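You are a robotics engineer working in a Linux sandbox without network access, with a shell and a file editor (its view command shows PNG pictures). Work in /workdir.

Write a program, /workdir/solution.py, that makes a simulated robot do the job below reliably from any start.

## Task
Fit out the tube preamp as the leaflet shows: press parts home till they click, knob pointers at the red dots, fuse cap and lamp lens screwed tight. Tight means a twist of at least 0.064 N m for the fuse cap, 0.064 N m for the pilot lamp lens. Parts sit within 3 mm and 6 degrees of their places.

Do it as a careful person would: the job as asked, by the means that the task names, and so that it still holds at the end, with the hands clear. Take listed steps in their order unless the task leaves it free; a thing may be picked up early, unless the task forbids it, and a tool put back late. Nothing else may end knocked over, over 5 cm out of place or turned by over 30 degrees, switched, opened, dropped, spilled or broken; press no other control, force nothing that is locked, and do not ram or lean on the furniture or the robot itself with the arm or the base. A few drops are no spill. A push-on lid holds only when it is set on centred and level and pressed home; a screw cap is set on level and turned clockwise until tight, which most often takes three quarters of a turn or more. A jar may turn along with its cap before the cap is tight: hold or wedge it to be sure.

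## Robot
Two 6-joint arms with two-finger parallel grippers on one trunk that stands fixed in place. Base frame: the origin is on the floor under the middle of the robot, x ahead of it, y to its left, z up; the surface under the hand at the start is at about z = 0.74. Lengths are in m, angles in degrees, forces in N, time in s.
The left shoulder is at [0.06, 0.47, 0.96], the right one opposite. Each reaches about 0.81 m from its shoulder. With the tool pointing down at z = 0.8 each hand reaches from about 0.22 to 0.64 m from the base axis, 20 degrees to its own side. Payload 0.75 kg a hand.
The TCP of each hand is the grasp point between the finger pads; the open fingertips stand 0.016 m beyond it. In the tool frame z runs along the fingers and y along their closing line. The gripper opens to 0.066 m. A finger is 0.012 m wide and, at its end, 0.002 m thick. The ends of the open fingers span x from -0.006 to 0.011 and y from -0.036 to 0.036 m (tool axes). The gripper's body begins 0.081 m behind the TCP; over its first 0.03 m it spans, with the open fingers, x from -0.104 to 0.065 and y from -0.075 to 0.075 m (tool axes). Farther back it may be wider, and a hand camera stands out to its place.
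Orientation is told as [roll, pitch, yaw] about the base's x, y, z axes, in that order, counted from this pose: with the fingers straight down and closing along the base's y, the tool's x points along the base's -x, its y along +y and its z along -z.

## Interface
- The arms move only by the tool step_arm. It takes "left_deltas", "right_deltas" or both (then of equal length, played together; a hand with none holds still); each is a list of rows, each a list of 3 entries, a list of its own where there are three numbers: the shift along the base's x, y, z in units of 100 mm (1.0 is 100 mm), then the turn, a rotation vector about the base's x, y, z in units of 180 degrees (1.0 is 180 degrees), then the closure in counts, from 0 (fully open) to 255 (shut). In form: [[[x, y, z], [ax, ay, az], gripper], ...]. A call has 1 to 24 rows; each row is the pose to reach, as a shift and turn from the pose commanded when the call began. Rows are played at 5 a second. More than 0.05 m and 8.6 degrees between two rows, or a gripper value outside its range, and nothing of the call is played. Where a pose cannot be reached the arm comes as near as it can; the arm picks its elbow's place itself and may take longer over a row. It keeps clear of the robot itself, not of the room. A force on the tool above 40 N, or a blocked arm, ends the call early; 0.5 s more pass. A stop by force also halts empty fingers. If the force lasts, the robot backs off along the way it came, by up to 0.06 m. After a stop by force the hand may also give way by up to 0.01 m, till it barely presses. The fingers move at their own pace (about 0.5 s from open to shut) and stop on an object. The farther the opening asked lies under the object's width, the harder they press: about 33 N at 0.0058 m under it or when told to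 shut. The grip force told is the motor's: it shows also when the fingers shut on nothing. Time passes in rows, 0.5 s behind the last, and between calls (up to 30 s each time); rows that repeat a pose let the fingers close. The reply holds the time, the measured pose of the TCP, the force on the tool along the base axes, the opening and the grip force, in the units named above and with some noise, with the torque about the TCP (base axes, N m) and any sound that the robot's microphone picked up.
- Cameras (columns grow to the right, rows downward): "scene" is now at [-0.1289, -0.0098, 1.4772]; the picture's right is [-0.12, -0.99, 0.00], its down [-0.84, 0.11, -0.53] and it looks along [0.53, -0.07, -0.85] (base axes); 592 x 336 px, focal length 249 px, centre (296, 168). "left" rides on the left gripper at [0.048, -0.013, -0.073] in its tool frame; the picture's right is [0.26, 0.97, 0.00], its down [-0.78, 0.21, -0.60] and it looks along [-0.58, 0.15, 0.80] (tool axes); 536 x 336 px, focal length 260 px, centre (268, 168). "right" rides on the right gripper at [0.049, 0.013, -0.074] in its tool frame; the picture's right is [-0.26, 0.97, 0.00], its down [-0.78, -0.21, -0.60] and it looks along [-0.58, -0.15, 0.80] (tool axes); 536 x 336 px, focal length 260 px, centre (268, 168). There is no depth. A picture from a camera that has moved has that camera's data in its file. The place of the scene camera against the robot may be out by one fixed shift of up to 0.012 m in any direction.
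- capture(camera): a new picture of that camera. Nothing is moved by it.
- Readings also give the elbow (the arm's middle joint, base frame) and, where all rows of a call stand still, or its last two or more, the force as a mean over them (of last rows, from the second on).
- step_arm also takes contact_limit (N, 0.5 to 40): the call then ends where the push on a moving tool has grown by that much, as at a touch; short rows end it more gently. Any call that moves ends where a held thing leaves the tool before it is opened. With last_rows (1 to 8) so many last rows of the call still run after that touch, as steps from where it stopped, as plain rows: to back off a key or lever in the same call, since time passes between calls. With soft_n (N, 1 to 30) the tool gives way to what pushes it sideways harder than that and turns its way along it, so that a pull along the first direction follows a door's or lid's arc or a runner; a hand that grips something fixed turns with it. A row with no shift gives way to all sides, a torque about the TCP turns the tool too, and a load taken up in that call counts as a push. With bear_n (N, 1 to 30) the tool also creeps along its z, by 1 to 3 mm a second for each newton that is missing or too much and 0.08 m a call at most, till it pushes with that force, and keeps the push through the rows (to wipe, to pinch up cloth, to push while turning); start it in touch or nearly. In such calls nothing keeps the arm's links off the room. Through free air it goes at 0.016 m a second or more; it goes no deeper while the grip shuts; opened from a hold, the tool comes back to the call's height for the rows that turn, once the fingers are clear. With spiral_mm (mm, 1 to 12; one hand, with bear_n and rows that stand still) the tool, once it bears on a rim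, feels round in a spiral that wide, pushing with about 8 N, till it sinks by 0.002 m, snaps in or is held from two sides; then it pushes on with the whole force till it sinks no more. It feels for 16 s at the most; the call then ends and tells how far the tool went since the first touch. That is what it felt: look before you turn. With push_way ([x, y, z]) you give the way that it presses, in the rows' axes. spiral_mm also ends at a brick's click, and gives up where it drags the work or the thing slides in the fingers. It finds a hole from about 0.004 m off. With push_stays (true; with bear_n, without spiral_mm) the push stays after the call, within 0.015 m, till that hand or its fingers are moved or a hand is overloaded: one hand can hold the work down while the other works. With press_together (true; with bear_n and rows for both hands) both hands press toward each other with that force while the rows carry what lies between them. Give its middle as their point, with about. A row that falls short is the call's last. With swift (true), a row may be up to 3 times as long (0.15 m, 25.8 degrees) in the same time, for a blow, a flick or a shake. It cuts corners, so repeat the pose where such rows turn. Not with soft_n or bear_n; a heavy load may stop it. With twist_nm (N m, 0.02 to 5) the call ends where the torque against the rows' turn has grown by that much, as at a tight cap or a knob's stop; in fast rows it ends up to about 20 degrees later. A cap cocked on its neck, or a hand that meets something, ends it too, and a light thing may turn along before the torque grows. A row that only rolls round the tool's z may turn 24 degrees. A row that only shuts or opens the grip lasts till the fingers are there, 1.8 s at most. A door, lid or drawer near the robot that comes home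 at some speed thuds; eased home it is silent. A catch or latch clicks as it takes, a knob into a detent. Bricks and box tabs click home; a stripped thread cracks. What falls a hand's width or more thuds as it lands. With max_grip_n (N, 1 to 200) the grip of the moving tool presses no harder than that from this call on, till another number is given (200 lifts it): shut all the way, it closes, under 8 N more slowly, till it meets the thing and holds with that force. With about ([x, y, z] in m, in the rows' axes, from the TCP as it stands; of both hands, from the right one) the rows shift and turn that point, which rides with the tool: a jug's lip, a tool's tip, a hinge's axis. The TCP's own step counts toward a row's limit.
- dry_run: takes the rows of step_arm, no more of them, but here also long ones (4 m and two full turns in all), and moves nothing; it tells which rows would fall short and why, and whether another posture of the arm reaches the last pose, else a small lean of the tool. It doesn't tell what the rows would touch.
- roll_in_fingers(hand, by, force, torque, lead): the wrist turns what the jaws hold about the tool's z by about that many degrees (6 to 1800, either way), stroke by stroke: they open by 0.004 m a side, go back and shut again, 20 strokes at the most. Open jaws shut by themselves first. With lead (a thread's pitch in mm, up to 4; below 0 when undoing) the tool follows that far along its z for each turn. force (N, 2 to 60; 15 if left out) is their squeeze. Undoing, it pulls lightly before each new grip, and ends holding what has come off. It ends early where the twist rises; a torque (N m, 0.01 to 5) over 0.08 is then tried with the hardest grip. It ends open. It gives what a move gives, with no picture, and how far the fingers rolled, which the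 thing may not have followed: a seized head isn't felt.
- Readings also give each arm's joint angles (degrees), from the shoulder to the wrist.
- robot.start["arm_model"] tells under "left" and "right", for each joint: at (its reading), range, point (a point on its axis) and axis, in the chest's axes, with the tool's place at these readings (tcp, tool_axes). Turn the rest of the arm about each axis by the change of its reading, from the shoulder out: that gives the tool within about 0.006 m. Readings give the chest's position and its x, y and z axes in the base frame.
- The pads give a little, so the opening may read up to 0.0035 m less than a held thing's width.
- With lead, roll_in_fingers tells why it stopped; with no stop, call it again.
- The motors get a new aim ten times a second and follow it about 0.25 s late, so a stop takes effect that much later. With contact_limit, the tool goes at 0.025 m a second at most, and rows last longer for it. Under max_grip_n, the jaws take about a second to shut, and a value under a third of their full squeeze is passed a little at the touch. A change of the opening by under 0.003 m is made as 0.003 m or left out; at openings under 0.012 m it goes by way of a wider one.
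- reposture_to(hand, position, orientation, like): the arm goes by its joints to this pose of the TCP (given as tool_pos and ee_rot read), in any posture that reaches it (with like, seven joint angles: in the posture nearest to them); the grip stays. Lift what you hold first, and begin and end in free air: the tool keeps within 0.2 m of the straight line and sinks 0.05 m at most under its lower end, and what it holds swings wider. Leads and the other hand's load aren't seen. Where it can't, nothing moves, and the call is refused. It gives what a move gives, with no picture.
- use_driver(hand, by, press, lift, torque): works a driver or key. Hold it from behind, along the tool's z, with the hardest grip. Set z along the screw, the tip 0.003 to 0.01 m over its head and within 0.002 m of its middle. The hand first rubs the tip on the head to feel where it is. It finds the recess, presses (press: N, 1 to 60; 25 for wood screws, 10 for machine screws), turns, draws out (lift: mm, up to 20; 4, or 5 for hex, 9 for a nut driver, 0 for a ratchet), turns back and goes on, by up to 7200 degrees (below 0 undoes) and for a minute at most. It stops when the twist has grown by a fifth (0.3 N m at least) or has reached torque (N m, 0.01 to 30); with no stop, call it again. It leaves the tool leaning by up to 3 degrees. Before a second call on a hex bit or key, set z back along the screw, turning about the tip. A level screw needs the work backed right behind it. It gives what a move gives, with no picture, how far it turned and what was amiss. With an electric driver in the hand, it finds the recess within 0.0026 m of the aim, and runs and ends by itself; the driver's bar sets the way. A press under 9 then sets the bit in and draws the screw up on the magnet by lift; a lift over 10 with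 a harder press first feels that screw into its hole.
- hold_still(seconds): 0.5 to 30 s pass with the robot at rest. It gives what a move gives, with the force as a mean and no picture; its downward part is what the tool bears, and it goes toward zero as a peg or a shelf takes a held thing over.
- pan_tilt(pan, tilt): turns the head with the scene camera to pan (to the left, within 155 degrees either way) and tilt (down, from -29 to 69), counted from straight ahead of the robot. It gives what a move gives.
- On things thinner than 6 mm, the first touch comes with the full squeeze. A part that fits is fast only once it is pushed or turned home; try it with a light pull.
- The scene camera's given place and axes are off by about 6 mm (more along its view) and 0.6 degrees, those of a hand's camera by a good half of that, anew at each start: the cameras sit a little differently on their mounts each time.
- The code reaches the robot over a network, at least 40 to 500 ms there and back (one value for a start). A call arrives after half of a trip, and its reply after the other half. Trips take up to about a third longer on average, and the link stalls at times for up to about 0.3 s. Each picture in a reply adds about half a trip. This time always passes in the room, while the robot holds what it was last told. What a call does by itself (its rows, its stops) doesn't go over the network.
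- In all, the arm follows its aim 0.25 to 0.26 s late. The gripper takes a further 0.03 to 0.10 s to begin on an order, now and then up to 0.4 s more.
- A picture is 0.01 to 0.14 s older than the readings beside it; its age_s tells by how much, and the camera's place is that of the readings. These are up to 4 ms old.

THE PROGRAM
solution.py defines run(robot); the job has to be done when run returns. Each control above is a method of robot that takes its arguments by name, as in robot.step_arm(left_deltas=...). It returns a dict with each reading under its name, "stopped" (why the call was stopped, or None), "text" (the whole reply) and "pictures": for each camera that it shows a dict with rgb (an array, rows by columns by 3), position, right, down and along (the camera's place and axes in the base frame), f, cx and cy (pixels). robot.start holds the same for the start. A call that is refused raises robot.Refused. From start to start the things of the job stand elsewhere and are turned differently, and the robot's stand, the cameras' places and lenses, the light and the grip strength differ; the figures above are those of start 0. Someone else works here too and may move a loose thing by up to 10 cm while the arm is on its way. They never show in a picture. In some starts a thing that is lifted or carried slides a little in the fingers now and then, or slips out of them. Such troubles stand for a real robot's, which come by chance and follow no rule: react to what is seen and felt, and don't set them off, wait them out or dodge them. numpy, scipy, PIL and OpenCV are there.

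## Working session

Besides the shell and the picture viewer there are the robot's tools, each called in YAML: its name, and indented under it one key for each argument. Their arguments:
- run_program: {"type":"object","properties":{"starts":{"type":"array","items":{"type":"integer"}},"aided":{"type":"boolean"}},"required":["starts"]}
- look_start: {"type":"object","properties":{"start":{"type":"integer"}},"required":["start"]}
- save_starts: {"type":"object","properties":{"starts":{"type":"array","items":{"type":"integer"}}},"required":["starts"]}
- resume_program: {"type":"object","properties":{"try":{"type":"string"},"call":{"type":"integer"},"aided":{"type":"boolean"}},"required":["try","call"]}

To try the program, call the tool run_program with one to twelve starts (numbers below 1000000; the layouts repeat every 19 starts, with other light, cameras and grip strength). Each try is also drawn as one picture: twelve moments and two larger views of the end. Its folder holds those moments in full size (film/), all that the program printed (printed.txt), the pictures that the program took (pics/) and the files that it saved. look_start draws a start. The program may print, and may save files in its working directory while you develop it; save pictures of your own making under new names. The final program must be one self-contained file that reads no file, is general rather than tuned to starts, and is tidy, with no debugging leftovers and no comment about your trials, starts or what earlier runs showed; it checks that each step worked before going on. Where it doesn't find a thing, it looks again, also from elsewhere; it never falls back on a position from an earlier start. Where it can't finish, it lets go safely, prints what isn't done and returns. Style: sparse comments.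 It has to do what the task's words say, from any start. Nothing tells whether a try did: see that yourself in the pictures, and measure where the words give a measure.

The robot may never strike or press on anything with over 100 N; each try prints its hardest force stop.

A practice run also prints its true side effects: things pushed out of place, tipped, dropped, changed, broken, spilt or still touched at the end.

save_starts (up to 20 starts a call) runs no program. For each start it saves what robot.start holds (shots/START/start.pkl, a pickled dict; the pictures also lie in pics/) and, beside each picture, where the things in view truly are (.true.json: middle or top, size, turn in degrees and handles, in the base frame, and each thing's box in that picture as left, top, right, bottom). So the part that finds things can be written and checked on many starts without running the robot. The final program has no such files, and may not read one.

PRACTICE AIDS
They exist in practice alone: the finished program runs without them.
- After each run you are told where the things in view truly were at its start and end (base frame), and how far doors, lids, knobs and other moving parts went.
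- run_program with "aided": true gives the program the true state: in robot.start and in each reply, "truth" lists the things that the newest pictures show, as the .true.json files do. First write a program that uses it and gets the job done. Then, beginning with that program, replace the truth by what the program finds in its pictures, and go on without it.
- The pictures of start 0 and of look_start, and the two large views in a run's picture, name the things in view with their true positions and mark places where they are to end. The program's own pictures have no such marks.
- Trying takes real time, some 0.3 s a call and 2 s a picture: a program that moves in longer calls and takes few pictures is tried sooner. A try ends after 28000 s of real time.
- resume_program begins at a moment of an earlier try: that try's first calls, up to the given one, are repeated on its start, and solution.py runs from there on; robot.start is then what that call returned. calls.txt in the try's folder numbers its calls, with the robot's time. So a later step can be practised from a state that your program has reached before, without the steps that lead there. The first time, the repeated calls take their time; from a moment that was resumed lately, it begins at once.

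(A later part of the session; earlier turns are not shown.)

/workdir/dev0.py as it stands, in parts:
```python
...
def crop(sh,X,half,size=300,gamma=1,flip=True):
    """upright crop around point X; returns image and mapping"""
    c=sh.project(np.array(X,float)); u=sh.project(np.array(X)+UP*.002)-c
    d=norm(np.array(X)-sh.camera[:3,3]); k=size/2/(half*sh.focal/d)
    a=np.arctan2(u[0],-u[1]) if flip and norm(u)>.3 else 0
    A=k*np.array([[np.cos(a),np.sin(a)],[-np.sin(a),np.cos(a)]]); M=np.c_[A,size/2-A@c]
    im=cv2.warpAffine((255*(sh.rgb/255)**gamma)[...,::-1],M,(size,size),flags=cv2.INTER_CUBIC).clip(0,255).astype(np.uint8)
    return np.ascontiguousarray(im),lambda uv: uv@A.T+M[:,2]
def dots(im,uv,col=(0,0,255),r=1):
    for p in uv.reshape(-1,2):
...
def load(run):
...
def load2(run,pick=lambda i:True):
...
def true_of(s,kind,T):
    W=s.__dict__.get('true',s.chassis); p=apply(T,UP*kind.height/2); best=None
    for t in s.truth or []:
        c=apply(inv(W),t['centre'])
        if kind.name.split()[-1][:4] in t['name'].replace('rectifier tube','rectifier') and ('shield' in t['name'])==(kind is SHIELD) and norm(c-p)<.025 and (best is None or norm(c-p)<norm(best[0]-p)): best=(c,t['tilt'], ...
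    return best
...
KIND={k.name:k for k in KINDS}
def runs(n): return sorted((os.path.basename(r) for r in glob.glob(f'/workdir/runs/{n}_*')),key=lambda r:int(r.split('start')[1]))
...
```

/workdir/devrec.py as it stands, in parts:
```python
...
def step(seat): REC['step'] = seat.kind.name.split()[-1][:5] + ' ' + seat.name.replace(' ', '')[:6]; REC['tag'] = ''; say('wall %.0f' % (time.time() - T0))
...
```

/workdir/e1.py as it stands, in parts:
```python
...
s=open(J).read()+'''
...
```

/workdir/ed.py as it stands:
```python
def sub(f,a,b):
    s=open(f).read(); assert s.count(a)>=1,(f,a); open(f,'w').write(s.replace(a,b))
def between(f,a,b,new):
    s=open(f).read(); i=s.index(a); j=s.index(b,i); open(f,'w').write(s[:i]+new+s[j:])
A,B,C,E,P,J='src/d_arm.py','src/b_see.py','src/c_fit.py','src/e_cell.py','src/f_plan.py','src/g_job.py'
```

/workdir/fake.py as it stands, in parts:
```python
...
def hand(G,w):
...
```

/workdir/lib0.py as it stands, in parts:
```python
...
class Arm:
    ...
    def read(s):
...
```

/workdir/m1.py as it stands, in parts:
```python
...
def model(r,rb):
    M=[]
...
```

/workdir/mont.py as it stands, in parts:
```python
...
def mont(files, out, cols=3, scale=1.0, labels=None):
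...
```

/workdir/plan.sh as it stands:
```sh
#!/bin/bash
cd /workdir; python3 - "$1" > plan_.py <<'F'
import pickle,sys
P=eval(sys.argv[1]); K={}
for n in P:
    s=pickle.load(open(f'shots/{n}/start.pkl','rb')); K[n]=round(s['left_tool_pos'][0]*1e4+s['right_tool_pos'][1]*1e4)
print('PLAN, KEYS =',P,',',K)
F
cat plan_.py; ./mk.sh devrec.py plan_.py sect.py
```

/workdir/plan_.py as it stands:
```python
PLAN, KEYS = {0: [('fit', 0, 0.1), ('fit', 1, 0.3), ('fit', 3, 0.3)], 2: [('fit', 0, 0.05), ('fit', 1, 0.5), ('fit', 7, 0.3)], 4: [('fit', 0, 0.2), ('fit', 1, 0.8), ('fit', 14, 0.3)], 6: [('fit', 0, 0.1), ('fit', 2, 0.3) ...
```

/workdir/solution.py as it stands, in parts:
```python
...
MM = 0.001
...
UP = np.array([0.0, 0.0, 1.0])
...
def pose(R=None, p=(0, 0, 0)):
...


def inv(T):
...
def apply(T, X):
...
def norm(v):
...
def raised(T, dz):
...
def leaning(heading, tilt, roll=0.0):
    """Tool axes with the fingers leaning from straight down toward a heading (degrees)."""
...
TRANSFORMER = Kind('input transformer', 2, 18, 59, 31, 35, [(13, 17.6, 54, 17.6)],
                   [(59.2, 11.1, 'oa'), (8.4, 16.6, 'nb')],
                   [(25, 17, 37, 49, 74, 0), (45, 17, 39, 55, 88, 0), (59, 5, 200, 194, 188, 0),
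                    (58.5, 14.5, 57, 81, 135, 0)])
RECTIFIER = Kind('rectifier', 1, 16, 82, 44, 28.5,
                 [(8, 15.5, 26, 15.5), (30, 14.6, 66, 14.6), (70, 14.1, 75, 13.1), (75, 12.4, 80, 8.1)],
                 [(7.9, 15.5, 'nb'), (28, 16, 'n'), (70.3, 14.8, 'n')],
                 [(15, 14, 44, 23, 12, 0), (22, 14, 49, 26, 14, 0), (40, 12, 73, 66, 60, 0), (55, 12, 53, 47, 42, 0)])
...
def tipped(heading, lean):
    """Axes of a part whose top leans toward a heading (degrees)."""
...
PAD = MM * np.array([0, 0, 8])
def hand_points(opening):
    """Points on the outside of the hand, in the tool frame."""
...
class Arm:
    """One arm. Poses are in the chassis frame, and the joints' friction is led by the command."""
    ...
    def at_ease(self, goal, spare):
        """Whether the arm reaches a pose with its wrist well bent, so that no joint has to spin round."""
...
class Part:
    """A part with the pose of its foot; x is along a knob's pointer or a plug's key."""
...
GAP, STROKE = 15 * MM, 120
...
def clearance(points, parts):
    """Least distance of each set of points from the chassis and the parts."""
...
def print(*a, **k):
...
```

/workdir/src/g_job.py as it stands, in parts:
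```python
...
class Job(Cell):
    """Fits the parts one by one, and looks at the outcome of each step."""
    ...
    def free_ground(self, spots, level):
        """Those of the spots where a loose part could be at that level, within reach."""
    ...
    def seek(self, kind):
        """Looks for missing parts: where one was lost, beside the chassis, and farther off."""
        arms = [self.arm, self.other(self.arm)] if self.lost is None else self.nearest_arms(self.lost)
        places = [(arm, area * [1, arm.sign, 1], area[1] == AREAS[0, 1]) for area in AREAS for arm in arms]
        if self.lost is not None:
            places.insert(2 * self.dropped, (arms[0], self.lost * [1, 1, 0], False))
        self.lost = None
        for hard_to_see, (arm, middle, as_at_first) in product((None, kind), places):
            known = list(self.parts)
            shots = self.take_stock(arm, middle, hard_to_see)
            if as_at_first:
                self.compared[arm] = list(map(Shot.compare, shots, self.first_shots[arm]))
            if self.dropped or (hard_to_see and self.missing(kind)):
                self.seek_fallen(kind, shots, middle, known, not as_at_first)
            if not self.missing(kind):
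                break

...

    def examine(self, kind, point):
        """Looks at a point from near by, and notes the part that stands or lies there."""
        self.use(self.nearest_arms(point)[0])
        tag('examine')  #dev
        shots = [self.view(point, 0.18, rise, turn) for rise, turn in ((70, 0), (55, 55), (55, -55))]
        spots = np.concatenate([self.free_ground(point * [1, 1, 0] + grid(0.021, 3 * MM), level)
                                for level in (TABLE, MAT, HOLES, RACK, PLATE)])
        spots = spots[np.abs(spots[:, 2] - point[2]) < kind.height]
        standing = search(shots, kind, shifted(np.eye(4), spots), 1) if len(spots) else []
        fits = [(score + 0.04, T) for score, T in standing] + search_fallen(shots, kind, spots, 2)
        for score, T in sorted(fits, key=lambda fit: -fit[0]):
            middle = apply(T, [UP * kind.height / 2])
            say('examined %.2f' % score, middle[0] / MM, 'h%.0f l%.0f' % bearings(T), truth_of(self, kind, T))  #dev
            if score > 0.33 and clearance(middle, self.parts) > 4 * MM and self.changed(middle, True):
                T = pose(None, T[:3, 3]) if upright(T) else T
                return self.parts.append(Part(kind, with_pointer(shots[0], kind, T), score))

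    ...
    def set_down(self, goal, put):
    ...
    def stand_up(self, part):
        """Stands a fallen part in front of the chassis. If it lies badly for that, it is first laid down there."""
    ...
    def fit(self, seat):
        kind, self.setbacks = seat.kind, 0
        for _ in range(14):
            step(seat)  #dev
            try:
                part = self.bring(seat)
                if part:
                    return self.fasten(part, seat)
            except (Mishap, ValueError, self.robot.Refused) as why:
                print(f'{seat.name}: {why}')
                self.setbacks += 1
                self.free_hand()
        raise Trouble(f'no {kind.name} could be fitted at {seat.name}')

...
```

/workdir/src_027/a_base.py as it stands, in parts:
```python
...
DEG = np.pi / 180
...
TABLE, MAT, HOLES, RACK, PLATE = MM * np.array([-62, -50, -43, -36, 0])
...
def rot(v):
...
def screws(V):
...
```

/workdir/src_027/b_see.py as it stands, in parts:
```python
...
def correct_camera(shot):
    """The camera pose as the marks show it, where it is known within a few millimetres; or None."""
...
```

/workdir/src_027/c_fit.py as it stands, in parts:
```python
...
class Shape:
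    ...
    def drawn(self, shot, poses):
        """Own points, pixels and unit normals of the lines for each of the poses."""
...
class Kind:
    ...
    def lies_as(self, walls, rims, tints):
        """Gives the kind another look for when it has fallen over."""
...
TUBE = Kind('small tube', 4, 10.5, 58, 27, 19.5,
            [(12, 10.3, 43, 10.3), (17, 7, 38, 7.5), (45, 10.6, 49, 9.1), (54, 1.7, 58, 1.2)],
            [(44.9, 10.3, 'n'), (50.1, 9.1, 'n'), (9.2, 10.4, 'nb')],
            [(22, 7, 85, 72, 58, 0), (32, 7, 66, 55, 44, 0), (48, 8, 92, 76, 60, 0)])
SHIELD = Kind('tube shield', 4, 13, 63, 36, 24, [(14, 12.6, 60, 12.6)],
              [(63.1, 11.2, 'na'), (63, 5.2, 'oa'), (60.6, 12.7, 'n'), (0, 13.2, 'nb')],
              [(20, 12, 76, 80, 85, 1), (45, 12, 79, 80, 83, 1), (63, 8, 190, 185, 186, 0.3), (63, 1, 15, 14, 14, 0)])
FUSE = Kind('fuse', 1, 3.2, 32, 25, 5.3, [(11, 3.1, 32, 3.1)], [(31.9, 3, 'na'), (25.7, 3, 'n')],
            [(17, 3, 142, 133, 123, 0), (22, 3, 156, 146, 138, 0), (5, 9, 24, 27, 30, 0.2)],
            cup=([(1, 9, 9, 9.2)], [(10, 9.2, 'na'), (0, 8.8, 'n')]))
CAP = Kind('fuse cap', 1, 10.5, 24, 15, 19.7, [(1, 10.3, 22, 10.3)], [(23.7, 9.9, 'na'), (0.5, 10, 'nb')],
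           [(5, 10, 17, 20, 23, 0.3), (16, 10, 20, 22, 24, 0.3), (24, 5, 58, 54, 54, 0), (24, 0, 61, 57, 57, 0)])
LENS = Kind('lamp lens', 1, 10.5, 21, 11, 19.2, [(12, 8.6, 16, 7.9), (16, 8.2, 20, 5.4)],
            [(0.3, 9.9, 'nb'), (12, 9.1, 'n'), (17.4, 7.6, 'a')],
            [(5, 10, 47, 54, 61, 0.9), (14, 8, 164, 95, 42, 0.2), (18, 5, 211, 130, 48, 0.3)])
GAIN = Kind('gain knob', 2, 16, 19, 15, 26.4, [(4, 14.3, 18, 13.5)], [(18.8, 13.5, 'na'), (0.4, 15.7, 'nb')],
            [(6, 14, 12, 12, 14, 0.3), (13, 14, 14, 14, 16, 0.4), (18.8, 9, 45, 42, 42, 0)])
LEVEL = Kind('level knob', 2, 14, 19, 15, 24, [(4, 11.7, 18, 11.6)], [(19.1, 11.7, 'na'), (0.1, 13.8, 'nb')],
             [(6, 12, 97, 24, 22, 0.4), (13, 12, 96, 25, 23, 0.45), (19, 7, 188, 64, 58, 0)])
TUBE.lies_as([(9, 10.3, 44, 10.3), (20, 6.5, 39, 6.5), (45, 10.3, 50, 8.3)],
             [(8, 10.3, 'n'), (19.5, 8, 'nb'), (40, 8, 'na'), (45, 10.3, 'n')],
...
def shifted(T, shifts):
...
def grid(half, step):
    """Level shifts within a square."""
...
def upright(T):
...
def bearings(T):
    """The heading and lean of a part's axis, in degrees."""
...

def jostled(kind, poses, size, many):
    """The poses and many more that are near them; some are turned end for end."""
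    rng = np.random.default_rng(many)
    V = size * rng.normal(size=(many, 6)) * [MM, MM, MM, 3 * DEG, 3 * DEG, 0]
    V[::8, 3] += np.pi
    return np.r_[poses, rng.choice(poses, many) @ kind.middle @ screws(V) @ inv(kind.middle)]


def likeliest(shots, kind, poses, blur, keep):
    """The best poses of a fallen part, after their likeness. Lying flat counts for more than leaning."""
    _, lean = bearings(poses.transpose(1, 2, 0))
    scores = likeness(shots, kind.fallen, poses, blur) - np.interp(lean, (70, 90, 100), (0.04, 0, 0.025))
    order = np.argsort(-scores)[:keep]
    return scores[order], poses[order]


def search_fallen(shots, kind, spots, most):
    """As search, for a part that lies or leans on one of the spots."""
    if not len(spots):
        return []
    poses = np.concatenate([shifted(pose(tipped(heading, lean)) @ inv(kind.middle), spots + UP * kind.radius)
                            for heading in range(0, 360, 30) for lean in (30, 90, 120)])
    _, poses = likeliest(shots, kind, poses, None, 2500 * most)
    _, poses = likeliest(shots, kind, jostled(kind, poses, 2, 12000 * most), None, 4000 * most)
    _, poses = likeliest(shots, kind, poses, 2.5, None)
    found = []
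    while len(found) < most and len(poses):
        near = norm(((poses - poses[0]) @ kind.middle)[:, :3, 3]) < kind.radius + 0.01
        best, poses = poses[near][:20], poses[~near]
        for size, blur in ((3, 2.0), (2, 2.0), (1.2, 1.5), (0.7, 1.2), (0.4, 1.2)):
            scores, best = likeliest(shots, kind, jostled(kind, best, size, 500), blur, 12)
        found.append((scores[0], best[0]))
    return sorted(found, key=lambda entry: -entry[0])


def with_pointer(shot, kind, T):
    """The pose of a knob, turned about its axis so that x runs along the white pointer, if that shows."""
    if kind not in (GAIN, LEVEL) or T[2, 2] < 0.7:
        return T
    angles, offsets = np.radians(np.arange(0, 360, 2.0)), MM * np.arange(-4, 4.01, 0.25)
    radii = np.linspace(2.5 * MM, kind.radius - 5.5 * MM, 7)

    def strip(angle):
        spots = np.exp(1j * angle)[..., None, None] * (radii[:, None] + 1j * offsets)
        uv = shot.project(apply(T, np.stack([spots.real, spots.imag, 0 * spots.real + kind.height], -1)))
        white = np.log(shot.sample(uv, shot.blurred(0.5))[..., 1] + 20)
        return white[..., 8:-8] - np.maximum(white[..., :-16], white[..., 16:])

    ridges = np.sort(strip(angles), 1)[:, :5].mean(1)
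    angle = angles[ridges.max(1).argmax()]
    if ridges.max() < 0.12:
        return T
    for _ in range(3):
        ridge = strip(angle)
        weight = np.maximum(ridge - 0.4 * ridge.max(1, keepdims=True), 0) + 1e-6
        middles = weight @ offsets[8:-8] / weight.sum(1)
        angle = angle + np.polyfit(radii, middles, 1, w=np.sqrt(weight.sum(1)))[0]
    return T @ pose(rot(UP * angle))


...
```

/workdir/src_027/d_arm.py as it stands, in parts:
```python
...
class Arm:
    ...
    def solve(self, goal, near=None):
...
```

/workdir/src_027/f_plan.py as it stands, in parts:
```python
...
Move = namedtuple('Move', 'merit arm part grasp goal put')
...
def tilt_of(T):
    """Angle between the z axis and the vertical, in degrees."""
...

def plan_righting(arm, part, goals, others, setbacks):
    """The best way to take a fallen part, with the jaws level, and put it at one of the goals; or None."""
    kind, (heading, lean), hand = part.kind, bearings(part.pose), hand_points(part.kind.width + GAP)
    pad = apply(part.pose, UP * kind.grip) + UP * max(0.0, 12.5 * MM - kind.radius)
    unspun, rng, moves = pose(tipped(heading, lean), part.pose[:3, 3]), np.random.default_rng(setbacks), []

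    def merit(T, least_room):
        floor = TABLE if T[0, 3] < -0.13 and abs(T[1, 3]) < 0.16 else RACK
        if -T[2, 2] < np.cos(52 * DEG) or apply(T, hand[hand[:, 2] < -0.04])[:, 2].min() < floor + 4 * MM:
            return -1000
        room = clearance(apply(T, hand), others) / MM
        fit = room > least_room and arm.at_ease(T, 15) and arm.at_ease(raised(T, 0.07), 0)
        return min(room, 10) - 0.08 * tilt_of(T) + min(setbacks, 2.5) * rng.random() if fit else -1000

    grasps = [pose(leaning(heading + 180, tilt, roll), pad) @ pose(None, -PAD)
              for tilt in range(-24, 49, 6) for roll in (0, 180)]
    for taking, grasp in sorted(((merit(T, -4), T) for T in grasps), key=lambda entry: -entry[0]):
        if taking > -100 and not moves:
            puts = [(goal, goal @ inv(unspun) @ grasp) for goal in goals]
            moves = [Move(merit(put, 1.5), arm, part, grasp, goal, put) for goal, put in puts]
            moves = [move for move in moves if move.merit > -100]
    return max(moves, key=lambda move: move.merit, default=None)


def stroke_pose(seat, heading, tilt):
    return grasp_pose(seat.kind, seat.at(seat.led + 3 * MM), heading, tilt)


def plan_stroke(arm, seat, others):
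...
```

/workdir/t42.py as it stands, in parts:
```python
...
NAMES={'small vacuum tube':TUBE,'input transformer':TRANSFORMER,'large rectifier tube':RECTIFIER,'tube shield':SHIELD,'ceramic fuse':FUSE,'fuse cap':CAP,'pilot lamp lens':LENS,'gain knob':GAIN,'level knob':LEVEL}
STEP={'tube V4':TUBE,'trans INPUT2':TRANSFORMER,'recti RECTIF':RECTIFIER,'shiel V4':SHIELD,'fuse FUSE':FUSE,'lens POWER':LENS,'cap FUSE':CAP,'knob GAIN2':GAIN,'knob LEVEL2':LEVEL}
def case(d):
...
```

```bash
cd /workdir && cp solution.py /tmp/dev_028.py && cp src_022/final.txt solution.py && cat > t61.py <<'F'
from dev0 import *
import types
def setup(run,n,t):
    S=load2(run,lambda i:i['tag']=='examine' and abs(i['t']-t)<12); s=S[-1]
    robot=types.SimpleNamespace(start=pickle.load(open(f'shots/{n}/start.pkl','rb')))
    arms=[Arm(robot,side,s.chassis) for side in ('left','right')]
    return S,arms,[Part(KIND[a],T,.6) for a,T,_,_ in s.parts]
CASES=[('028_start0',0,395,TRANSFORMER,(130.2,231.7,-16.7),1,97),('028_start2',2,161,TRANSFORMER,(131.1,305,-17),-1,90),
       ('028_start10',10,186,TRANSFORMER,(130.9,335.9,-17.2),-1,95),('028_start6',6,352,RECTIFIER,(157.6,219,-23.2),-83,92)]
if __name__=='__main__':
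  for run,n,t,kind,c,h,l in CASES:
    S,arms,others=setup(run,n,t); arm=arms[0]
    T=pose(tipped(h,l),MM*np.array(c))@inv(kind.middle); hand=hand_points(kind.width+GAP)
    print(run,kind.name,[(p.kind.name[:5],(p.pose[:2,3]/MM).round()) for p in others if norm(p.pose[:3,3]-T[:3,3])<.1])
    for g in (kind.grip-.012,kind.grip,kind.grip+.012):
      pad=apply(T,UP*g)
      for roll in (0,180):
        o=[]
        for tilt in range(-48,49,12):
            G=pose(leaning(h+180,tilt,roll),pad)@pose(None,-PAD)
            o.append('%4d%s%s'%(clearance(apply(G,hand),others)/MM,'R' if arm.at_ease(G,15) else '.','U' if arm.at_ease(raised(G,.07),0) else '.'))
        print('  g%.0f r%3d'%(g/MM,roll),' '.join(o))
F
python3 t61.py
```

```text
028_start0 input transformer [('small', array([ 20., 235.])), ('recti', array([152., 267.]))]
  g19 r  0   -3..    1RU    8RU    4RU   -4..  -12..  -14..  -13..  -13..
  g19 r180   -4..   -4RU    3RU    6RU   -2..  -11..  -14..  -13..  -12..
  g31 r  0   -5..   -3RU   -2RU   -6RU  -14..  -13..  -15..  -14..  -12..
  g31 r180   -4..   -3RU   -2RU   -4RU  -12..  -13..  -15..  -14..  -12..
  g43 r  0  -11..  -12RU  -13RU  -15.U  -14..  -14..  -13..  -14..  -14..
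  g43 r180  -11..  -12RU  -13RU  -15.U  -14..  -14..  -13..  -14..  -14..
028_start2 input transformer [('input', array([ 90., 230.])), ('small', array([ 20., 300.])), ('recti', array([151., 269.]))]
  g19 r  0   -4..    0RU    4RU    2RU   -6..  -14..  -14..  -12..  -13..
  g19 r180   -4..   -4RU    0RU    2RU   -4..  -13..  -13..  -12..  -13..
  g31 r  0   -5..   -4RU   -4RU   -7RU  -14..  -13..  -14..  -13..  -13..
  g31 r180   -5..   -4RU   -4RU   -6RU  -13..  -13..  -14..  -13..  -13..
  g43 r  0  -11..  -13RU  -14RU  -14RU  -12..  -13..  -13..  -14..  -15..
  g43 r180  -11..  -13RU  -14RU  -14RU  -12..  -13..  -13..  -14..  -15..
028_start10 input transformer [('small', array([ 20., 300.])), ('recti', array([152., 269.]))]
  g19 r  0    3..    5RU   11RU    0..   -7..  -11..  -11..   -9..  -10..
  g19 r180   -6..   -6RU    2RU    6RU   -2..   -6..   -8..   -8..  -12..
  g31 r  0    2..    8RU    0RU   -6..   -9..   -9..   -6..   -7..   -3..
  g31 r180   -6..   -1RU    6RU    0RU   -4..   -7..   -5..  -10..   -6..
  g43 r  0    2..    0RU   -6R.   -7..   -9..   -6..   -6..   -3..    0..
  g43 r180   -7..    3RU    0RU   -2.U   -7..   -6..   -9..   -6..   -6..
028_start6 rectifier [('input', array([ 90., 229.]))]
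  g32 r  0    0..    0..   -1..    0..    0..    2..    5..    6..    1..
  g32 r180    2..    1..    0..    0..   -1..    1..    2..    3..    1..
  g44 r  0   -4..    0..   -1..    1..    0..    3..    9..    4..    1..
  g44 r180   -2..   -1..   -3..   -3..   -2..    0..    5..   11..    1..
  g56 r  0   -4..   -3..   -1..    0..    5..    9..   11..    5..    0..
  g56 r180   -5..   -6..   -7..   -4..    1..    5..   12..   12..    0..
```

```bash
cd /workdir && cat > t62.py <<'F'
from dev0 import *
import types,time
from multiprocessing import Pool
STEP={'trans':TRANSFORMER,'recti':RECTIFIER,'tube':TUBE,'shiel':SHIELD,'fuse':FUSE,'cap':CAP,'lens':LENS}
def say(*a): pass
def one(run):
    S=load2(run,lambda i:i['tag']=='examine'); out=[]; seen={}
    for k in range(0,len(S)-2,3):
        shots=S[k:k+3]; s=shots[0]
        if shots[2].k!=s.k+2: continue
        w=s.step.split()[0]; kind=STEP.get(w) or (GAIN if 'GAIN' in s.step else LEVEL)
        if s.step=='fuse FUSE' and run=='028_start8': kind=CAP
        A=np.array([np.eye(3)-np.outer(x.model[:3,2],x.model[:3,2]) for x in shots]); point=np.linalg.solve(A.sum(0),sum(a@x.model[:3,3] for a,x in zip(A,shots)))
        true=[(apply(inv(s.true),t['centre']),t['tilt']) for x in shots for t in x.truth or [] if kind.name.split()[-1][:4] in t['name'].replace('rectifier tube','rectifier') and t['tilt']>8]
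        true=[t for t in true if norm(t[0]-point)<.035]
        if not true: continue
        key=(s.step,tuple((true[0][0]*100).round())); seen[key]=seen.get(key,0)+1
        if seen[key]>3: continue
        for x in shots:
            c=correct_camera(x)
            if c is not None: x.camera=c
        J=Job.__new__(Job); W=s.chassis
        J.arms=[types.SimpleNamespace(distance=lambda p,y=y: norm(apply(W,p)-[.06,y,.96])) for y in (.47,-.47)]
        J.parts=[Part(KIND[a],T,.6) for a,T,_,_ in s.parts]
        spots=np.concatenate([J.free_ground(point*[1,1,0]+grid(0.021,3*MM),level) for level in (TABLE,MAT,HOLES,RACK,PLATE)])
        spots=spots[np.abs(spots[:,2]-point[2])<kind.height]; t=time.time()
        F=search_fallen(shots,kind,spots,2)
        out.append('%s %4.0f %-12s true l%3d | '%(run[:3]+'/'+run[9:],s.t,s.step,true[0][1])+' ; '.join('%.2f e%2.0f h%4.0f l%3.0f'%(sc,norm((T@kind.middle)[:3,3]-true[0][0])/MM,*bearings(T)) for sc,T in F)+' %.0fs'%(time.time()-t))
    return out
if __name__=='__main__':
    cv2.setNumThreads(1)
    for o in Pool(2).imap(one,runs('028')+runs('025')): print('\n'.join(o),flush=True) if o else 0
F
OMP_NUM_THREADS=1 timeout 570 python3 t62.py > t62_old.txt; cat t62_old.txt
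```

```text
028/0  161 trans INPUT2 true l 90 | 0.32 e22 h  -1 l 92 ; 0.29 e39 h-171 l118 2s
028/0  226 trans INPUT2 true l 91 | 0.50 e 7 h  -2 l 95 ; 0.40 e23 h 175 l107 2s
028/0  442 trans INPUT1 true l 90 | 0.40 e 6 h   2 l 93 ; 0.29 e21 h   5 l 88 2s
028/2  230 trans INPUT2 true l 90 | 0.50 e 6 h  -1 l 91 ; 0.31 e22 h  -1 l 93 2s
028/2  243 trans INPUT2 true l 90 | 0.45 e 6 h  -1 l 91 ; 0.33 e37 h-179 l131 2s
028/2  257 trans INPUT2 true l 90 | 0.44 e 2 h   1 l 89 ; 0.27 e15 h -26 l 86 2s
028/2  366 trans INPUT1 true l 90 | 0.43 e 6 h  -1 l 92 ; 0.30 e23 h  -2 l 85 2s
028/6  172 trans INPUT2 true l 90 | 0.58 e 5 h   0 l 94 ; 0.45 e12 h   1 l 97 2s
028/8  151 trans INPUT2 true l 63 | 0.47 e 2 h -27 l 59 ; 0.42 e 9 h 151 l115 2s
028/10  176 trans INPUT2 true l 90 | 0.55 e 4 h   0 l 95 ; 0.35 e12 h  -0 l112 1s
028/10  218 trans INPUT2 true l 90 | 0.55 e 4 h   0 l 94 ; 0.36 e14 h   4 l 95 1s
028/10  263 trans INPUT2 true l 90 | 0.56 e 4 h  -2 l 94 ; 0.37 e10 h -10 l112 2s
028/10  471 fuse FUSE    true l 90 | 0.49 e 3 h  15 l 90 ; 0.38 e 4 h  21 l118 2s
028/12  171 trans INPUT2 true l 90 | 0.45 e 4 h  -2 l 91 ; 0.27 e27 h   0 l 92 2s
028/12  236 trans INPUT2 true l 90 | 0.46 e 3 h  -2 l 90 ; 0.29 e26 h  -3 l 90 2s
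028/12  404 trans INPUT1 true l 90 | 0.51 e 0 h-164 l 90 ; 0.26 e26 h-156 l135 2s
028/14  156 trans INPUT2 true l 90 | 0.45 e 5 h  -1 l 89 ; 0.38 e22 h   7 l112 2s
025/9  546 knob GAIN1   true l180 | 0.34 e 8 h 136 l115 ; 0.17 e40 h -60 l 95 1s
025/9  592 knob GAIN1   true l180 | 0.32 e12 h 123 l121 ; 0.18 e38 h -45 l 90 1s
025/9  637 knob GAIN1   true l180 | 0.34 e11 h  59 l105 ; 0.18 e53 h  -9 l 91 1s
025/13  182 trans INPUT2 true l 90 | 0.54 e 3 h   3 l 95 ; 0.27 e24 h -15 l123 2s
```

```bash
cd /workdir && cat > t63.py <<'F'
from dev0 import *
ims=[];lab=[]
for run,t,h,l in (('028_start2',230,-1,90),('028_start10',176,-3,90),('028_start12',404,-163,90),('028_start8',151,-16,63)):
    S=load2(run,lambda i:i['tag']=='examine' and t-1<i['t']<t+15)[:3]
    c=[apply(inv(S[0].true),x['centre']) for s in S for x in s.truth if 'transf' in x['name'] and x['tilt']>8][0]
    for s in S:
        cc=correct_camera(s)
        if cc is not None: s.camera=cc
        im,m=crop(s,c,.05,330,.7); T=pose(tipped(h,l),c)@inv(TRANSFORMER.middle)
        own,uv,n=TRANSFORMER.fallen.shape.drawn(s,T[None]); dots(im,m(uv),r=1); ims.append(im); lab.append(run[9:])
mont(ims,'v/a.png',4,1,lab)
F
python3 t63.py
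```

```text
(no output)
```

View /workdir/v/a.png

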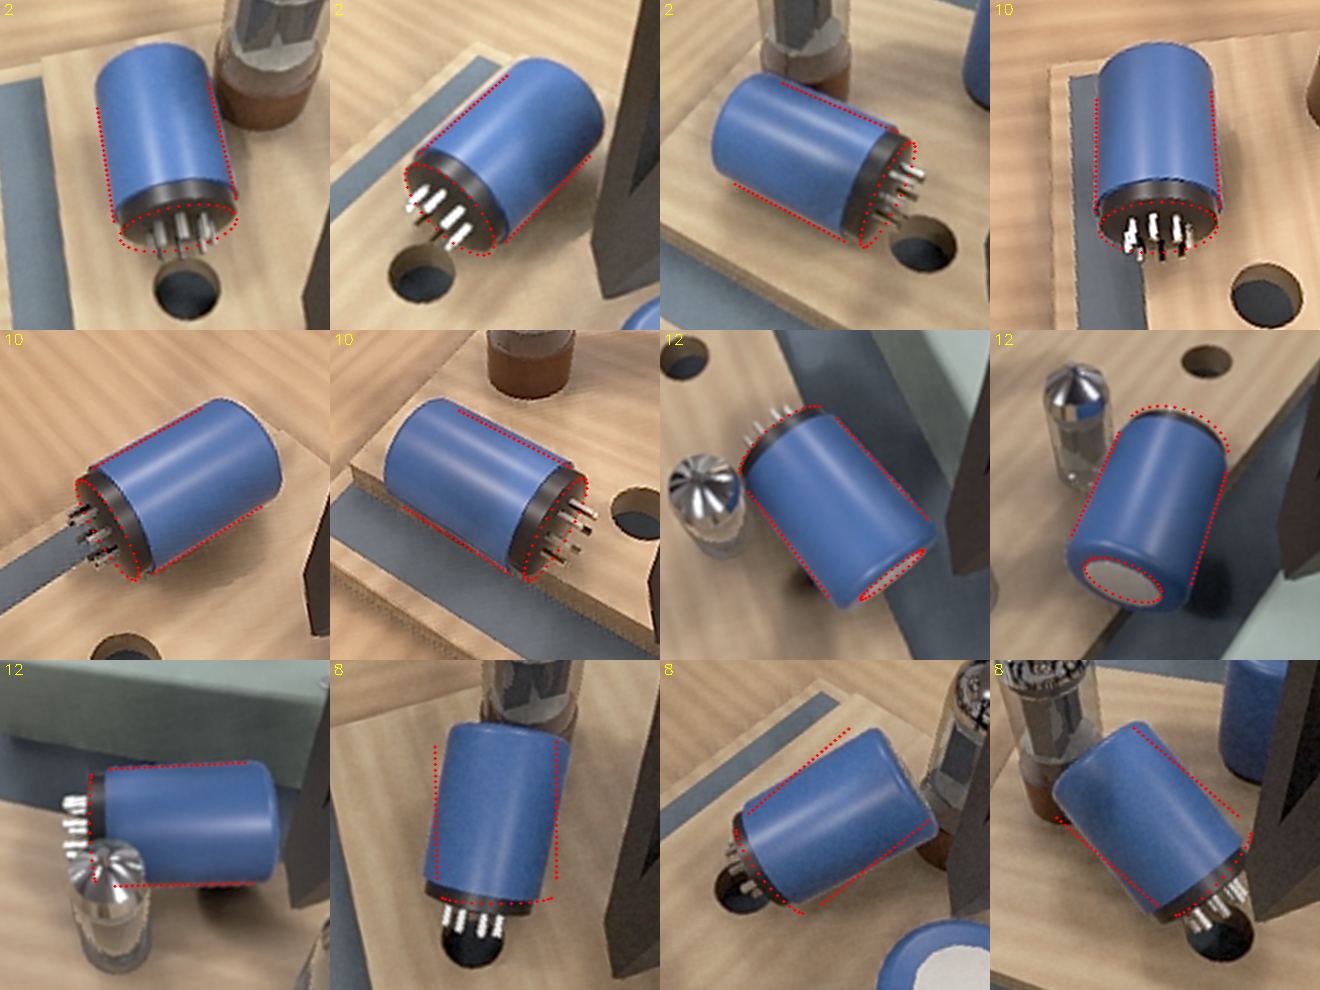

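```bash
cd /workdir && python3 - <<'F'
from ed import *
sub(C,"TUBE.lies_as(","""TRANSFORMER.lies_as([(14, 17.6, 56, 17.6)], [(8.4, 16.6, 'nb'), (14, 17.6, 'n'), (57.5, 17, 'n'), (59.2, 11.1, 'oa')],
                    [(11, 17, 20, 19, 19, 0), (19, 17, 36, 53, 85, 0), (35, 17, 36, 53, 85, 0),
                     (53, 17, 36, 53, 85, 0), (59, 5, 200, 194, 188, 0)])
TUBE.lies_as(""")
between(C,'def jostled(','def likeliest(','''def jostled(kind, poses, size, many):
    """The poses and many more that are near them."""
    rng = np.random.default_rng(many)
    V = size * rng.normal(size=(many, 6)) * [MM, MM, MM, 3 * DEG, 3 * DEG, 0]
    return np.r_[poses, rng.choice(poses, many) @ kind.middle @ screws(V) @ inv(kind.middle)]


''')
between(C,'def search_fallen(','def with_pointer(','''def polished(shots, kind, poses):
    """The best pose of a fallen part near the given ones, either way round, as (likeness, pose)."""
    fits = []
    for best in (poses, poses @ pose(tipped(0, 180), UP * kind.height)):
        for size, blur in ((4, 2.5), (3, 2.0), (2, 2.0), (1.2, 1.5), (0.7, 1.2), (0.4, 1.2)):
            scores, best = likeliest(shots, kind, jostled(kind, best, size, 500), blur, 12)
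        fits.append((scores[0], best[0]))
    return max(fits, key=lambda fit: fit[0])


def search_fallen(shots, kind, spots, most):
    """As search, for a part that lies, leans or stands on its head at one of the spots."""
    if not len(spots):
        return []
    poses = np.concatenate([shifted(pose(tipped(heading, lean)) @ inv(kind.middle), spots + UP * kind.radius)
                            for heading in range(0, 360, 30) for lean in (30, 90, 120)]
                           + [shifted(pose(tipped(0, 180)), spots + UP * kind.height)])
    _, poses = likeliest(shots, kind, poses, None, 2500 * most)
    _, poses = likeliest(shots, kind, jostled(kind, poses, 2, 12000 * most), None, 4000 * most)
    _, poses = likeliest(shots, kind, poses, 2.5, None)
    found = []
    while len(found) < most and len(poses):
        near = norm(((poses - poses[0]) @ kind.middle)[:, :3, 3]) < kind.radius + 0.01
        found.append(polished(shots, kind, poses[near][:20]))
        poses = poses[~near]
    return sorted(found, key=lambda entry: -entry[0])


''')
F
OMP_NUM_THREADS=1 timeout 570 python3 t62.py > t62_new.txt; cat t62_new.txt
```

```text
028/0  161 trans INPUT2 true l 90 | 0.41 e 2 h   5 l 88 ; 0.35 e 3 h   9 l 88 4s
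028/0  226 trans INPUT2 true l 91 | 0.54 e 3 h  -5 l 89 ; 0.42 e12 h  -6 l 74 4s
028/0  442 trans INPUT1 true l 90 | 0.48 e 2 h   1 l 90 ; 0.40 e 7 h   4 l 83 4s
028/2  230 trans INPUT2 true l 90 | 0.53 e 2 h   0 l 89 ; 0.37 e10 h  -3 l 87 4s
028/2  243 trans INPUT2 true l 90 | 0.52 e 2 h   0 l 89 ; 0.39 e14 h-180 l 90 4s
028/2  257 trans INPUT2 true l 90 | 0.50 e 2 h   1 l 89 ; 0.43 e 4 h   1 l 85 4s
028/2  366 trans INPUT1 true l 90 | 0.50 e 3 h   0 l 89 ; 0.40 e 8 h   2 l 80 4s
028/6  172 trans INPUT2 true l 90 | 0.57 e 3 h  -1 l 90 ; 0.41 e 8 h  -1 l 89 4s
028/8  151 trans INPUT2 true l 63 | 0.51 e 2 h -27 l 60 ; 0.44 e10 h 151 l114 4s
028/10  176 trans INPUT2 true l 90 | 0.54 e 2 h  -3 l 88 ; 0.34 e20 h-178 l 88 4s
028/10  218 trans INPUT2 true l 90 | 0.54 e 3 h  -4 l 89 ; 0.43 e10 h  -4 l 90 3s
028/10  263 trans INPUT2 true l 90 | 0.53 e 3 h  -3 l 88 ; 0.37 e 8 h  -4 l107 3s
028/10  471 fuse FUSE    true l 90 | 0.49 e 2 h  15 l 89 ; 0.49 e 3 h-166 l 89 3s
028/12  171 trans INPUT2 true l 90 | 0.48 e 2 h  -1 l 89 ; 0.35 e 9 h  -3 l 88 4s
028/12  236 trans INPUT2 true l 90 | 0.48 e 2 h  -2 l 89 ; 0.37 e 9 h   2 l 88 3s
028/12  404 trans INPUT1 true l 90 | 0.52 e 0 h-163 l 90 ; 0.35 e10 h-165 l106 3s
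028/14  156 trans INPUT2 true l 90 | 0.51 e 3 h  -2 l 89 ; 0.25 e30 h -52 l 84 4s
025/9  546 knob GAIN1   true l180 | 0.39 e 8 h  58 l104 ; 0.22 e27 h 132 l119 2s
025/9  592 knob GAIN1   true l180 | 0.38 e 8 h  75 l113 ; 0.29 e16 h 109 l131 2s
025/9  637 knob GAIN1   true l180 | 0.43 e 2 h-114 l 10 ; 0.19 e53 h  -7 l 90 2s
025/13  182 trans INPUT2 true l 90 | 0.59 e 1 h   4 l 90 ; 0.35 e20 h-178 l 88 4s
```

```bash
cd /workdir && python3 - <<'F'
from ed import *
s=open(P).read(); i=s.index('def plan_righting'); j=s.index('def stroke_pose')
print(s[i:j])
s=s[:i]+'''def plan_righting(arm, part, goals, others, setbacks):
    """The best way to take a fallen part and put it at one of the goals, or None."""
    kind, (heading, lean), hand = part.kind, bearings(part.pose), hand_points(part.kind.width + GAP)
    unspun, rng, grasps = pose(tipped(heading, lean), part.pose[:3, 3]), np.random.default_rng(setbacks), []

    def merit(T, least_room):
        floor = TABLE if T[0, 3] < -0.13 and abs(T[1, 3]) < 0.16 else RACK
        if -T[2, 2] < np.cos(52 * DEG) or apply(T, hand[hand[:, 2] < -0.04])[:, 2].min() < floor + 4 * MM:
            return -1000
        room = clearance(apply(T, hand), others) / MM
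        fit = room > least_room and arm.at_ease(T, 15) and arm.at_ease(raised(T, 0.07), 0)
        return min(room, 10) - 0.08 * tilt_of(T) + min(setbacks, 2.5) * rng.random() if fit else -1000

    for shift, aside, tilt, roll in product((0, -12, 12), (0, -12, 12, -24, 24), range(-42, 49, 6), (0, 180)):
        along = np.clip(kind.grip + shift * MM, 0.25 * kind.height, 0.8 * kind.height)
        spare = max(0.0, 12.5 * MM + kind.radius * (abs(aside) * DEG - 1))
        R = rot(unspun[:3, 2] * aside * DEG) @ leaning(heading + 180, tilt, roll)
        T = pose(R, apply(unspun, UP * along) + UP * spare) @ pose(None, -PAD)
        grasps.append((merit(T, -3) - 0.2 * abs(shift) - 0.15 * abs(aside), T))
    for taking, grasp in sorted(grasps, key=lambda entry: -entry[0]):
        puts = [(goal, goal @ inv(unspun) @ grasp) for goal in goals if taking > -100]
        moves = [Move(merit(put, 1.5), arm, part, grasp, goal, put) for goal, put in puts]
        if any(move.merit > -100 for move in moves):
            return max(moves, key=lambda move: move.merit)
    return None


'''+s[j:]
open(P,'w').write(s)
F
sed -n '/def stand_up/,/def relay/p' src/g_job.py
cat > t64.py <<'F'
from t61 import *
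import time
for run,n,t,kind,c,h,l in CASES+[('028_start8',8,151,TRANSFORMER,(114,291,-12),-27,60),('028_start12',12,404,TRANSFORMER,(14,202,-18),-163,90),('028_start6',6,172,TRANSFORMER,(126,331,-18),0,90)]:
    S,arms,others=setup(run,n,t); J=Job.__new__(Job); J.arms=arms; J.setbacks=1
    if kind is TRANSFORMER and l>80 and h>-10: c=(c[0]-4,c[1],-18); l=90
    part=Part(kind,pose(tipped(h,l),MM*np.array(c))@inv(kind.middle),.5); J.parts=others+[part]
    def take(m): print(run,m.arm.side,'grasp',(apply(inv(part.pose),apply(m.grasp,PAD))/MM).round(),'tilt %.0f room %.0f'%(tilt_of(m.grasp),clearance(apply(m.grasp,hand_points(kind.width+GAP)),others)/MM),'goal',(m.goal[:3,3]/MM).round(),'lean %.0f put tilt %.0f'%(bearings(m.goal)[1],tilt_of(m.put)),'%.1fs'%(time.time()-t0))
    J.take=take; J.load=None; J.losses=np.zeros((0,3)); J.dropped=False; t0=time.time()
    try: J.stand_up(part)
    except Mishap as e: print(run,e,'%.1fs'%(time.time()-t0))
F
python3 t64.py
```

```text
def plan_righting(arm, part, goals, others, setbacks):
    """The best way to take a fallen part, with the jaws level, and put it at one of the goals; or None."""
    kind, (heading, lean), hand = part.kind, bearings(part.pose), hand_points(part.kind.width + GAP)
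    pad = apply(part.pose, UP * kind.grip) + UP * max(0.0, 12.5 * MM - kind.radius)
    unspun, rng, moves = pose(tipped(heading, lean), part.pose[:3, 3]), np.random.default_rng(setbacks), []

    def merit(T, least_room):
        floor = TABLE if T[0, 3] < -0.13 and abs(T[1, 3]) < 0.16 else RACK
        if -T[2, 2] < np.cos(52 * DEG) or apply(T, hand[hand[:, 2] < -0.04])[:, 2].min() < floor + 4 * MM:
            return -1000
        room = clearance(apply(T, hand), others) / MM
        fit = room > least_room and arm.at_ease(T, 15) and arm.at_ease(raised(T, 0.07), 0)
        return min(room, 10) - 0.08 * tilt_of(T) + min(setbacks, 2.5) * rng.random() if fit else -1000

    grasps = [pose(leaning(heading + 180, tilt, roll), pad) @ pose(None, -PAD)
              for tilt in range(-24, 49, 6) for roll in (0, 180)]
    for taking, grasp in sorted(((merit(T, -4), T) for T in grasps), key=lambda entry: -entry[0]):
        if taking > -100 and not moves:
            puts = [(goal, goal @ inv(unspun) @ grasp) for goal in goals]
            moves = [Move(merit(put, 1.5), arm, part, grasp, goal, put) for goal, put in puts]
            moves = [move for move in moves if move.merit > -100]
    return max(moves, key=lambda move: move.merit, default=None)



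    def stand_up(self, part):
        """Stands a fallen part in front of the chassis. If it lies badly for that, it is first laid down there."""
        spots = [(spot + [0.02, 0], self.nearest_arms(np.r_[spot, TABLE])[0]) for spot in self.free_spots(part)]
        standing = [pose(rot(UP * turn * DEG), (*spot, TABLE)) for spot, _ in spots for turn in range(0, 360, 20)]
        across = [lying(part.kind, spot, arm.heading(spot) - 95 * arm.sign) for spot, arm in spots]
        for goals, arm in product((standing, across), self.nearest_arms(part.pose[:3, 3])):
            move = plan_righting(arm, part, goals, self.others(part), self.setbacks)
            if move:
                if self.take(move):
                    self.set_down(move.goal, move.put)
                    if upright(part.pose):
                        part.pose = pose(None, part.pose[:3, 3])
                return
        self.lose(part, 'lies where no hand can take it')

    def relay(self, loose):
028_start0 left grasp [ 0.  0. 19.] tilt 18 room 13 goal [-139.  -36.  -44.] lean 90 put tilt 18 2.7s
028_start2 left grasp [ 0.  0. 19.] tilt 12 room 7 goal [-139.  -36.  -44.] lean 90 put tilt 12 2.0s
028_start10 left grasp [ 0.  0. 31.] tilt 24 room 4 goal [-140.  -35.  -44.] lean 90 put tilt 24 6.2s
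028_start6 the rectifier lies where no hand can take it 10.0s
028_start8 left grasp [-0.  0. 31.] tilt 12 room 10 goal [-139.   14.  -44.] lean 90 put tilt 27 6.7s
028_start12 left grasp [ 0.  0. 31.] tilt 12 room -2 goal [-140.  -35.  -44.] lean 90 put tilt 12 1.3s
028_start6 left grasp [ 0.  0. 31.] tilt 13 room 8 goal [-140.   15.  -44.] lean 90 put tilt 13 5.4s
```

```bash
cd /workdir && python3 - <<'F'
from ed import *
sub(J,'''            places.insert(2 * self.dropped, (arms[0], self.lost * [1, 1, 0], False))
        self.lost = None
''','''            over_stock = self.dropped and norm((self.lost - places[0][1])[:2]) < 0.17
            places.insert(int(over_stock), (arms[0], self.lost * [1, 1, 0], False))
        self.lost, self.compared = None, {}
''')
sub(J,'''                    self.set_down(move.goal, move.put)
                    if upright(part.pose):
                        part.pose = pose(None, part.pose[:3, 3])
''','''                    self.set_down(move.goal, move.put)
                    self.lost, self.compared = apply(part.pose, UP * part.kind.height / 2), {}
                    self.examine(part.kind, self.lost, part)
''')
sub(J,'''    def examine(self, kind, point):
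        """Looks at a point from near by, and notes the part that stands or lies there."""''','''    def examine(self, kind, point, supposed=None):
        """Looks at a point from near by, and notes the part that stands or lies there in place of a supposed one."""''')
sub(J,'''(55, -55))]
''','''(55, -55))]
        self.parts = self.others(supposed)
''')
sub(J,"kind, self.setbacks = seat.kind, 0","kind, self.setbacks, self.dropped = seat.kind, 0, False")
F
sed -n '/    def bring/,/    def park/p' src/g_job.py; grep -n "self.lost" src/g_job.py
```

```text
    def bring(self, seat):
        """One try at getting a part into the seat. Gives it, or None if it was only moved or found elsewhere."""
        kind = seat.kind
        if self.missing(kind):
            self.seek(kind)
        loose = sorted((part for part in self.parts if part.kind is kind and not part.seated),
                       key=lambda part: min(arm.distance(part.pose[:3, 3]) for arm in self.arms))
        if not loose:
            raise Trouble(f'no {kind.name} was found for {seat.name}')
        for part in loose:
            if not upright(part.pose):
                return self.stand_up(part)
        inside = [part for part in loose if norm((part.pose - seat.pose)[:2, 3]) < 5 * MM]
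        if inside and kind in SCREWED:
            self.use(self.nearest_arms(seat.pose[:3, 3])[0])
            return inside[0]
        move = self.plan(seat, inside or loose)
        if not move:
            return self.relay(inside or loose)
        if not self.take(move):
            return None
        move.arm.heard = ''
        if self.enter(seat, move.put) and kind in KNOBS + PINNED:
            self.push_until_click(self.foot, (8, 14, 19))
        self.release()
        tag('after')  #dev
        move.part.pose = raised(seat.pose, 2.5 * MM * (kind in SCREWED))
        return move.part

    def fit(self, seat):
        kind, self.setbacks, self.dropped = seat.kind, 0, False
        for _ in range(14):
            step(seat)  #dev
            try:
                part = self.bring(seat)
                if part:
                    return self.fasten(part, seat)
            except (Mishap, ValueError, self.robot.Refused) as why:
                print(f'{seat.name}: {why}')
                self.setbacks += 1
                self.free_hand()
        raise Trouble(f'no {kind.name} could be fitted at {seat.name}')

    def free_hand(self):
        """Sets down whatever is held, and lifts the hand."""
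        for _ in range(3):
            try:
                return self.put_aside() if self.load else self.arm.rise(0.04)
            except Mishap as why:
                print(why)
        raise Trouble('the hand could not be freed')

    def park(self):
21:        self.load = self.held = self.imprint = self.lost = None
152:        arms = [self.arm, self.other(self.arm)] if self.lost is None else self.nearest_arms(self.lost)
154:        if self.lost is not None:
155:            over_stock = self.dropped and norm((self.lost - places[0][1])[:2]) < 0.17
156:            places.insert(int(over_stock), (arms[0], self.lost * [1, 1, 0], False))
157:        self.lost, self.compared = None, {}
212:        self.lost = self.foot if self.load else part.pose[:3, 3]
213:        self.losses = np.r_[self.losses, [self.lost]]
374:                    self.lost, self.compared = apply(part.pose, UP * part.kind.height / 2), {}
375:                    self.examine(part.kind, self.lost, part)
```

```bash
cd /workdir && ./plan.sh "{2:[0]}" >/dev/null && timeout 400 python3 tf.py | tail -3 && ./plan.sh "{2:[('fit',0,.05),('fit',1,.5),('fit',7,.3)], 8:[('fit',0,.15),('fit',1,.3),('fit',13,.3)], 10:[('fit',0,.1),('fit',3,.1),('fit',11,.5)], 1:[('fit',0,.1),('fit',1,.2),('fit',2,.2)], 3:[('fit',0,.05),('fit',1,.6),('fit',3,.2)], 11:[('fit',0,.15),('fit',9,.5),('fit',12,.6)], 15:[('fit',0,.1),('fit',1,.9),('fit',16,.5)], 17:[('fit',0,.2),('fit',2,.7),('fit',5,.8)]}" | tail -1
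```

```text
end at 712 s
712.3999999999988 294
gap 0.12239729705131881
1969 solution.py
```

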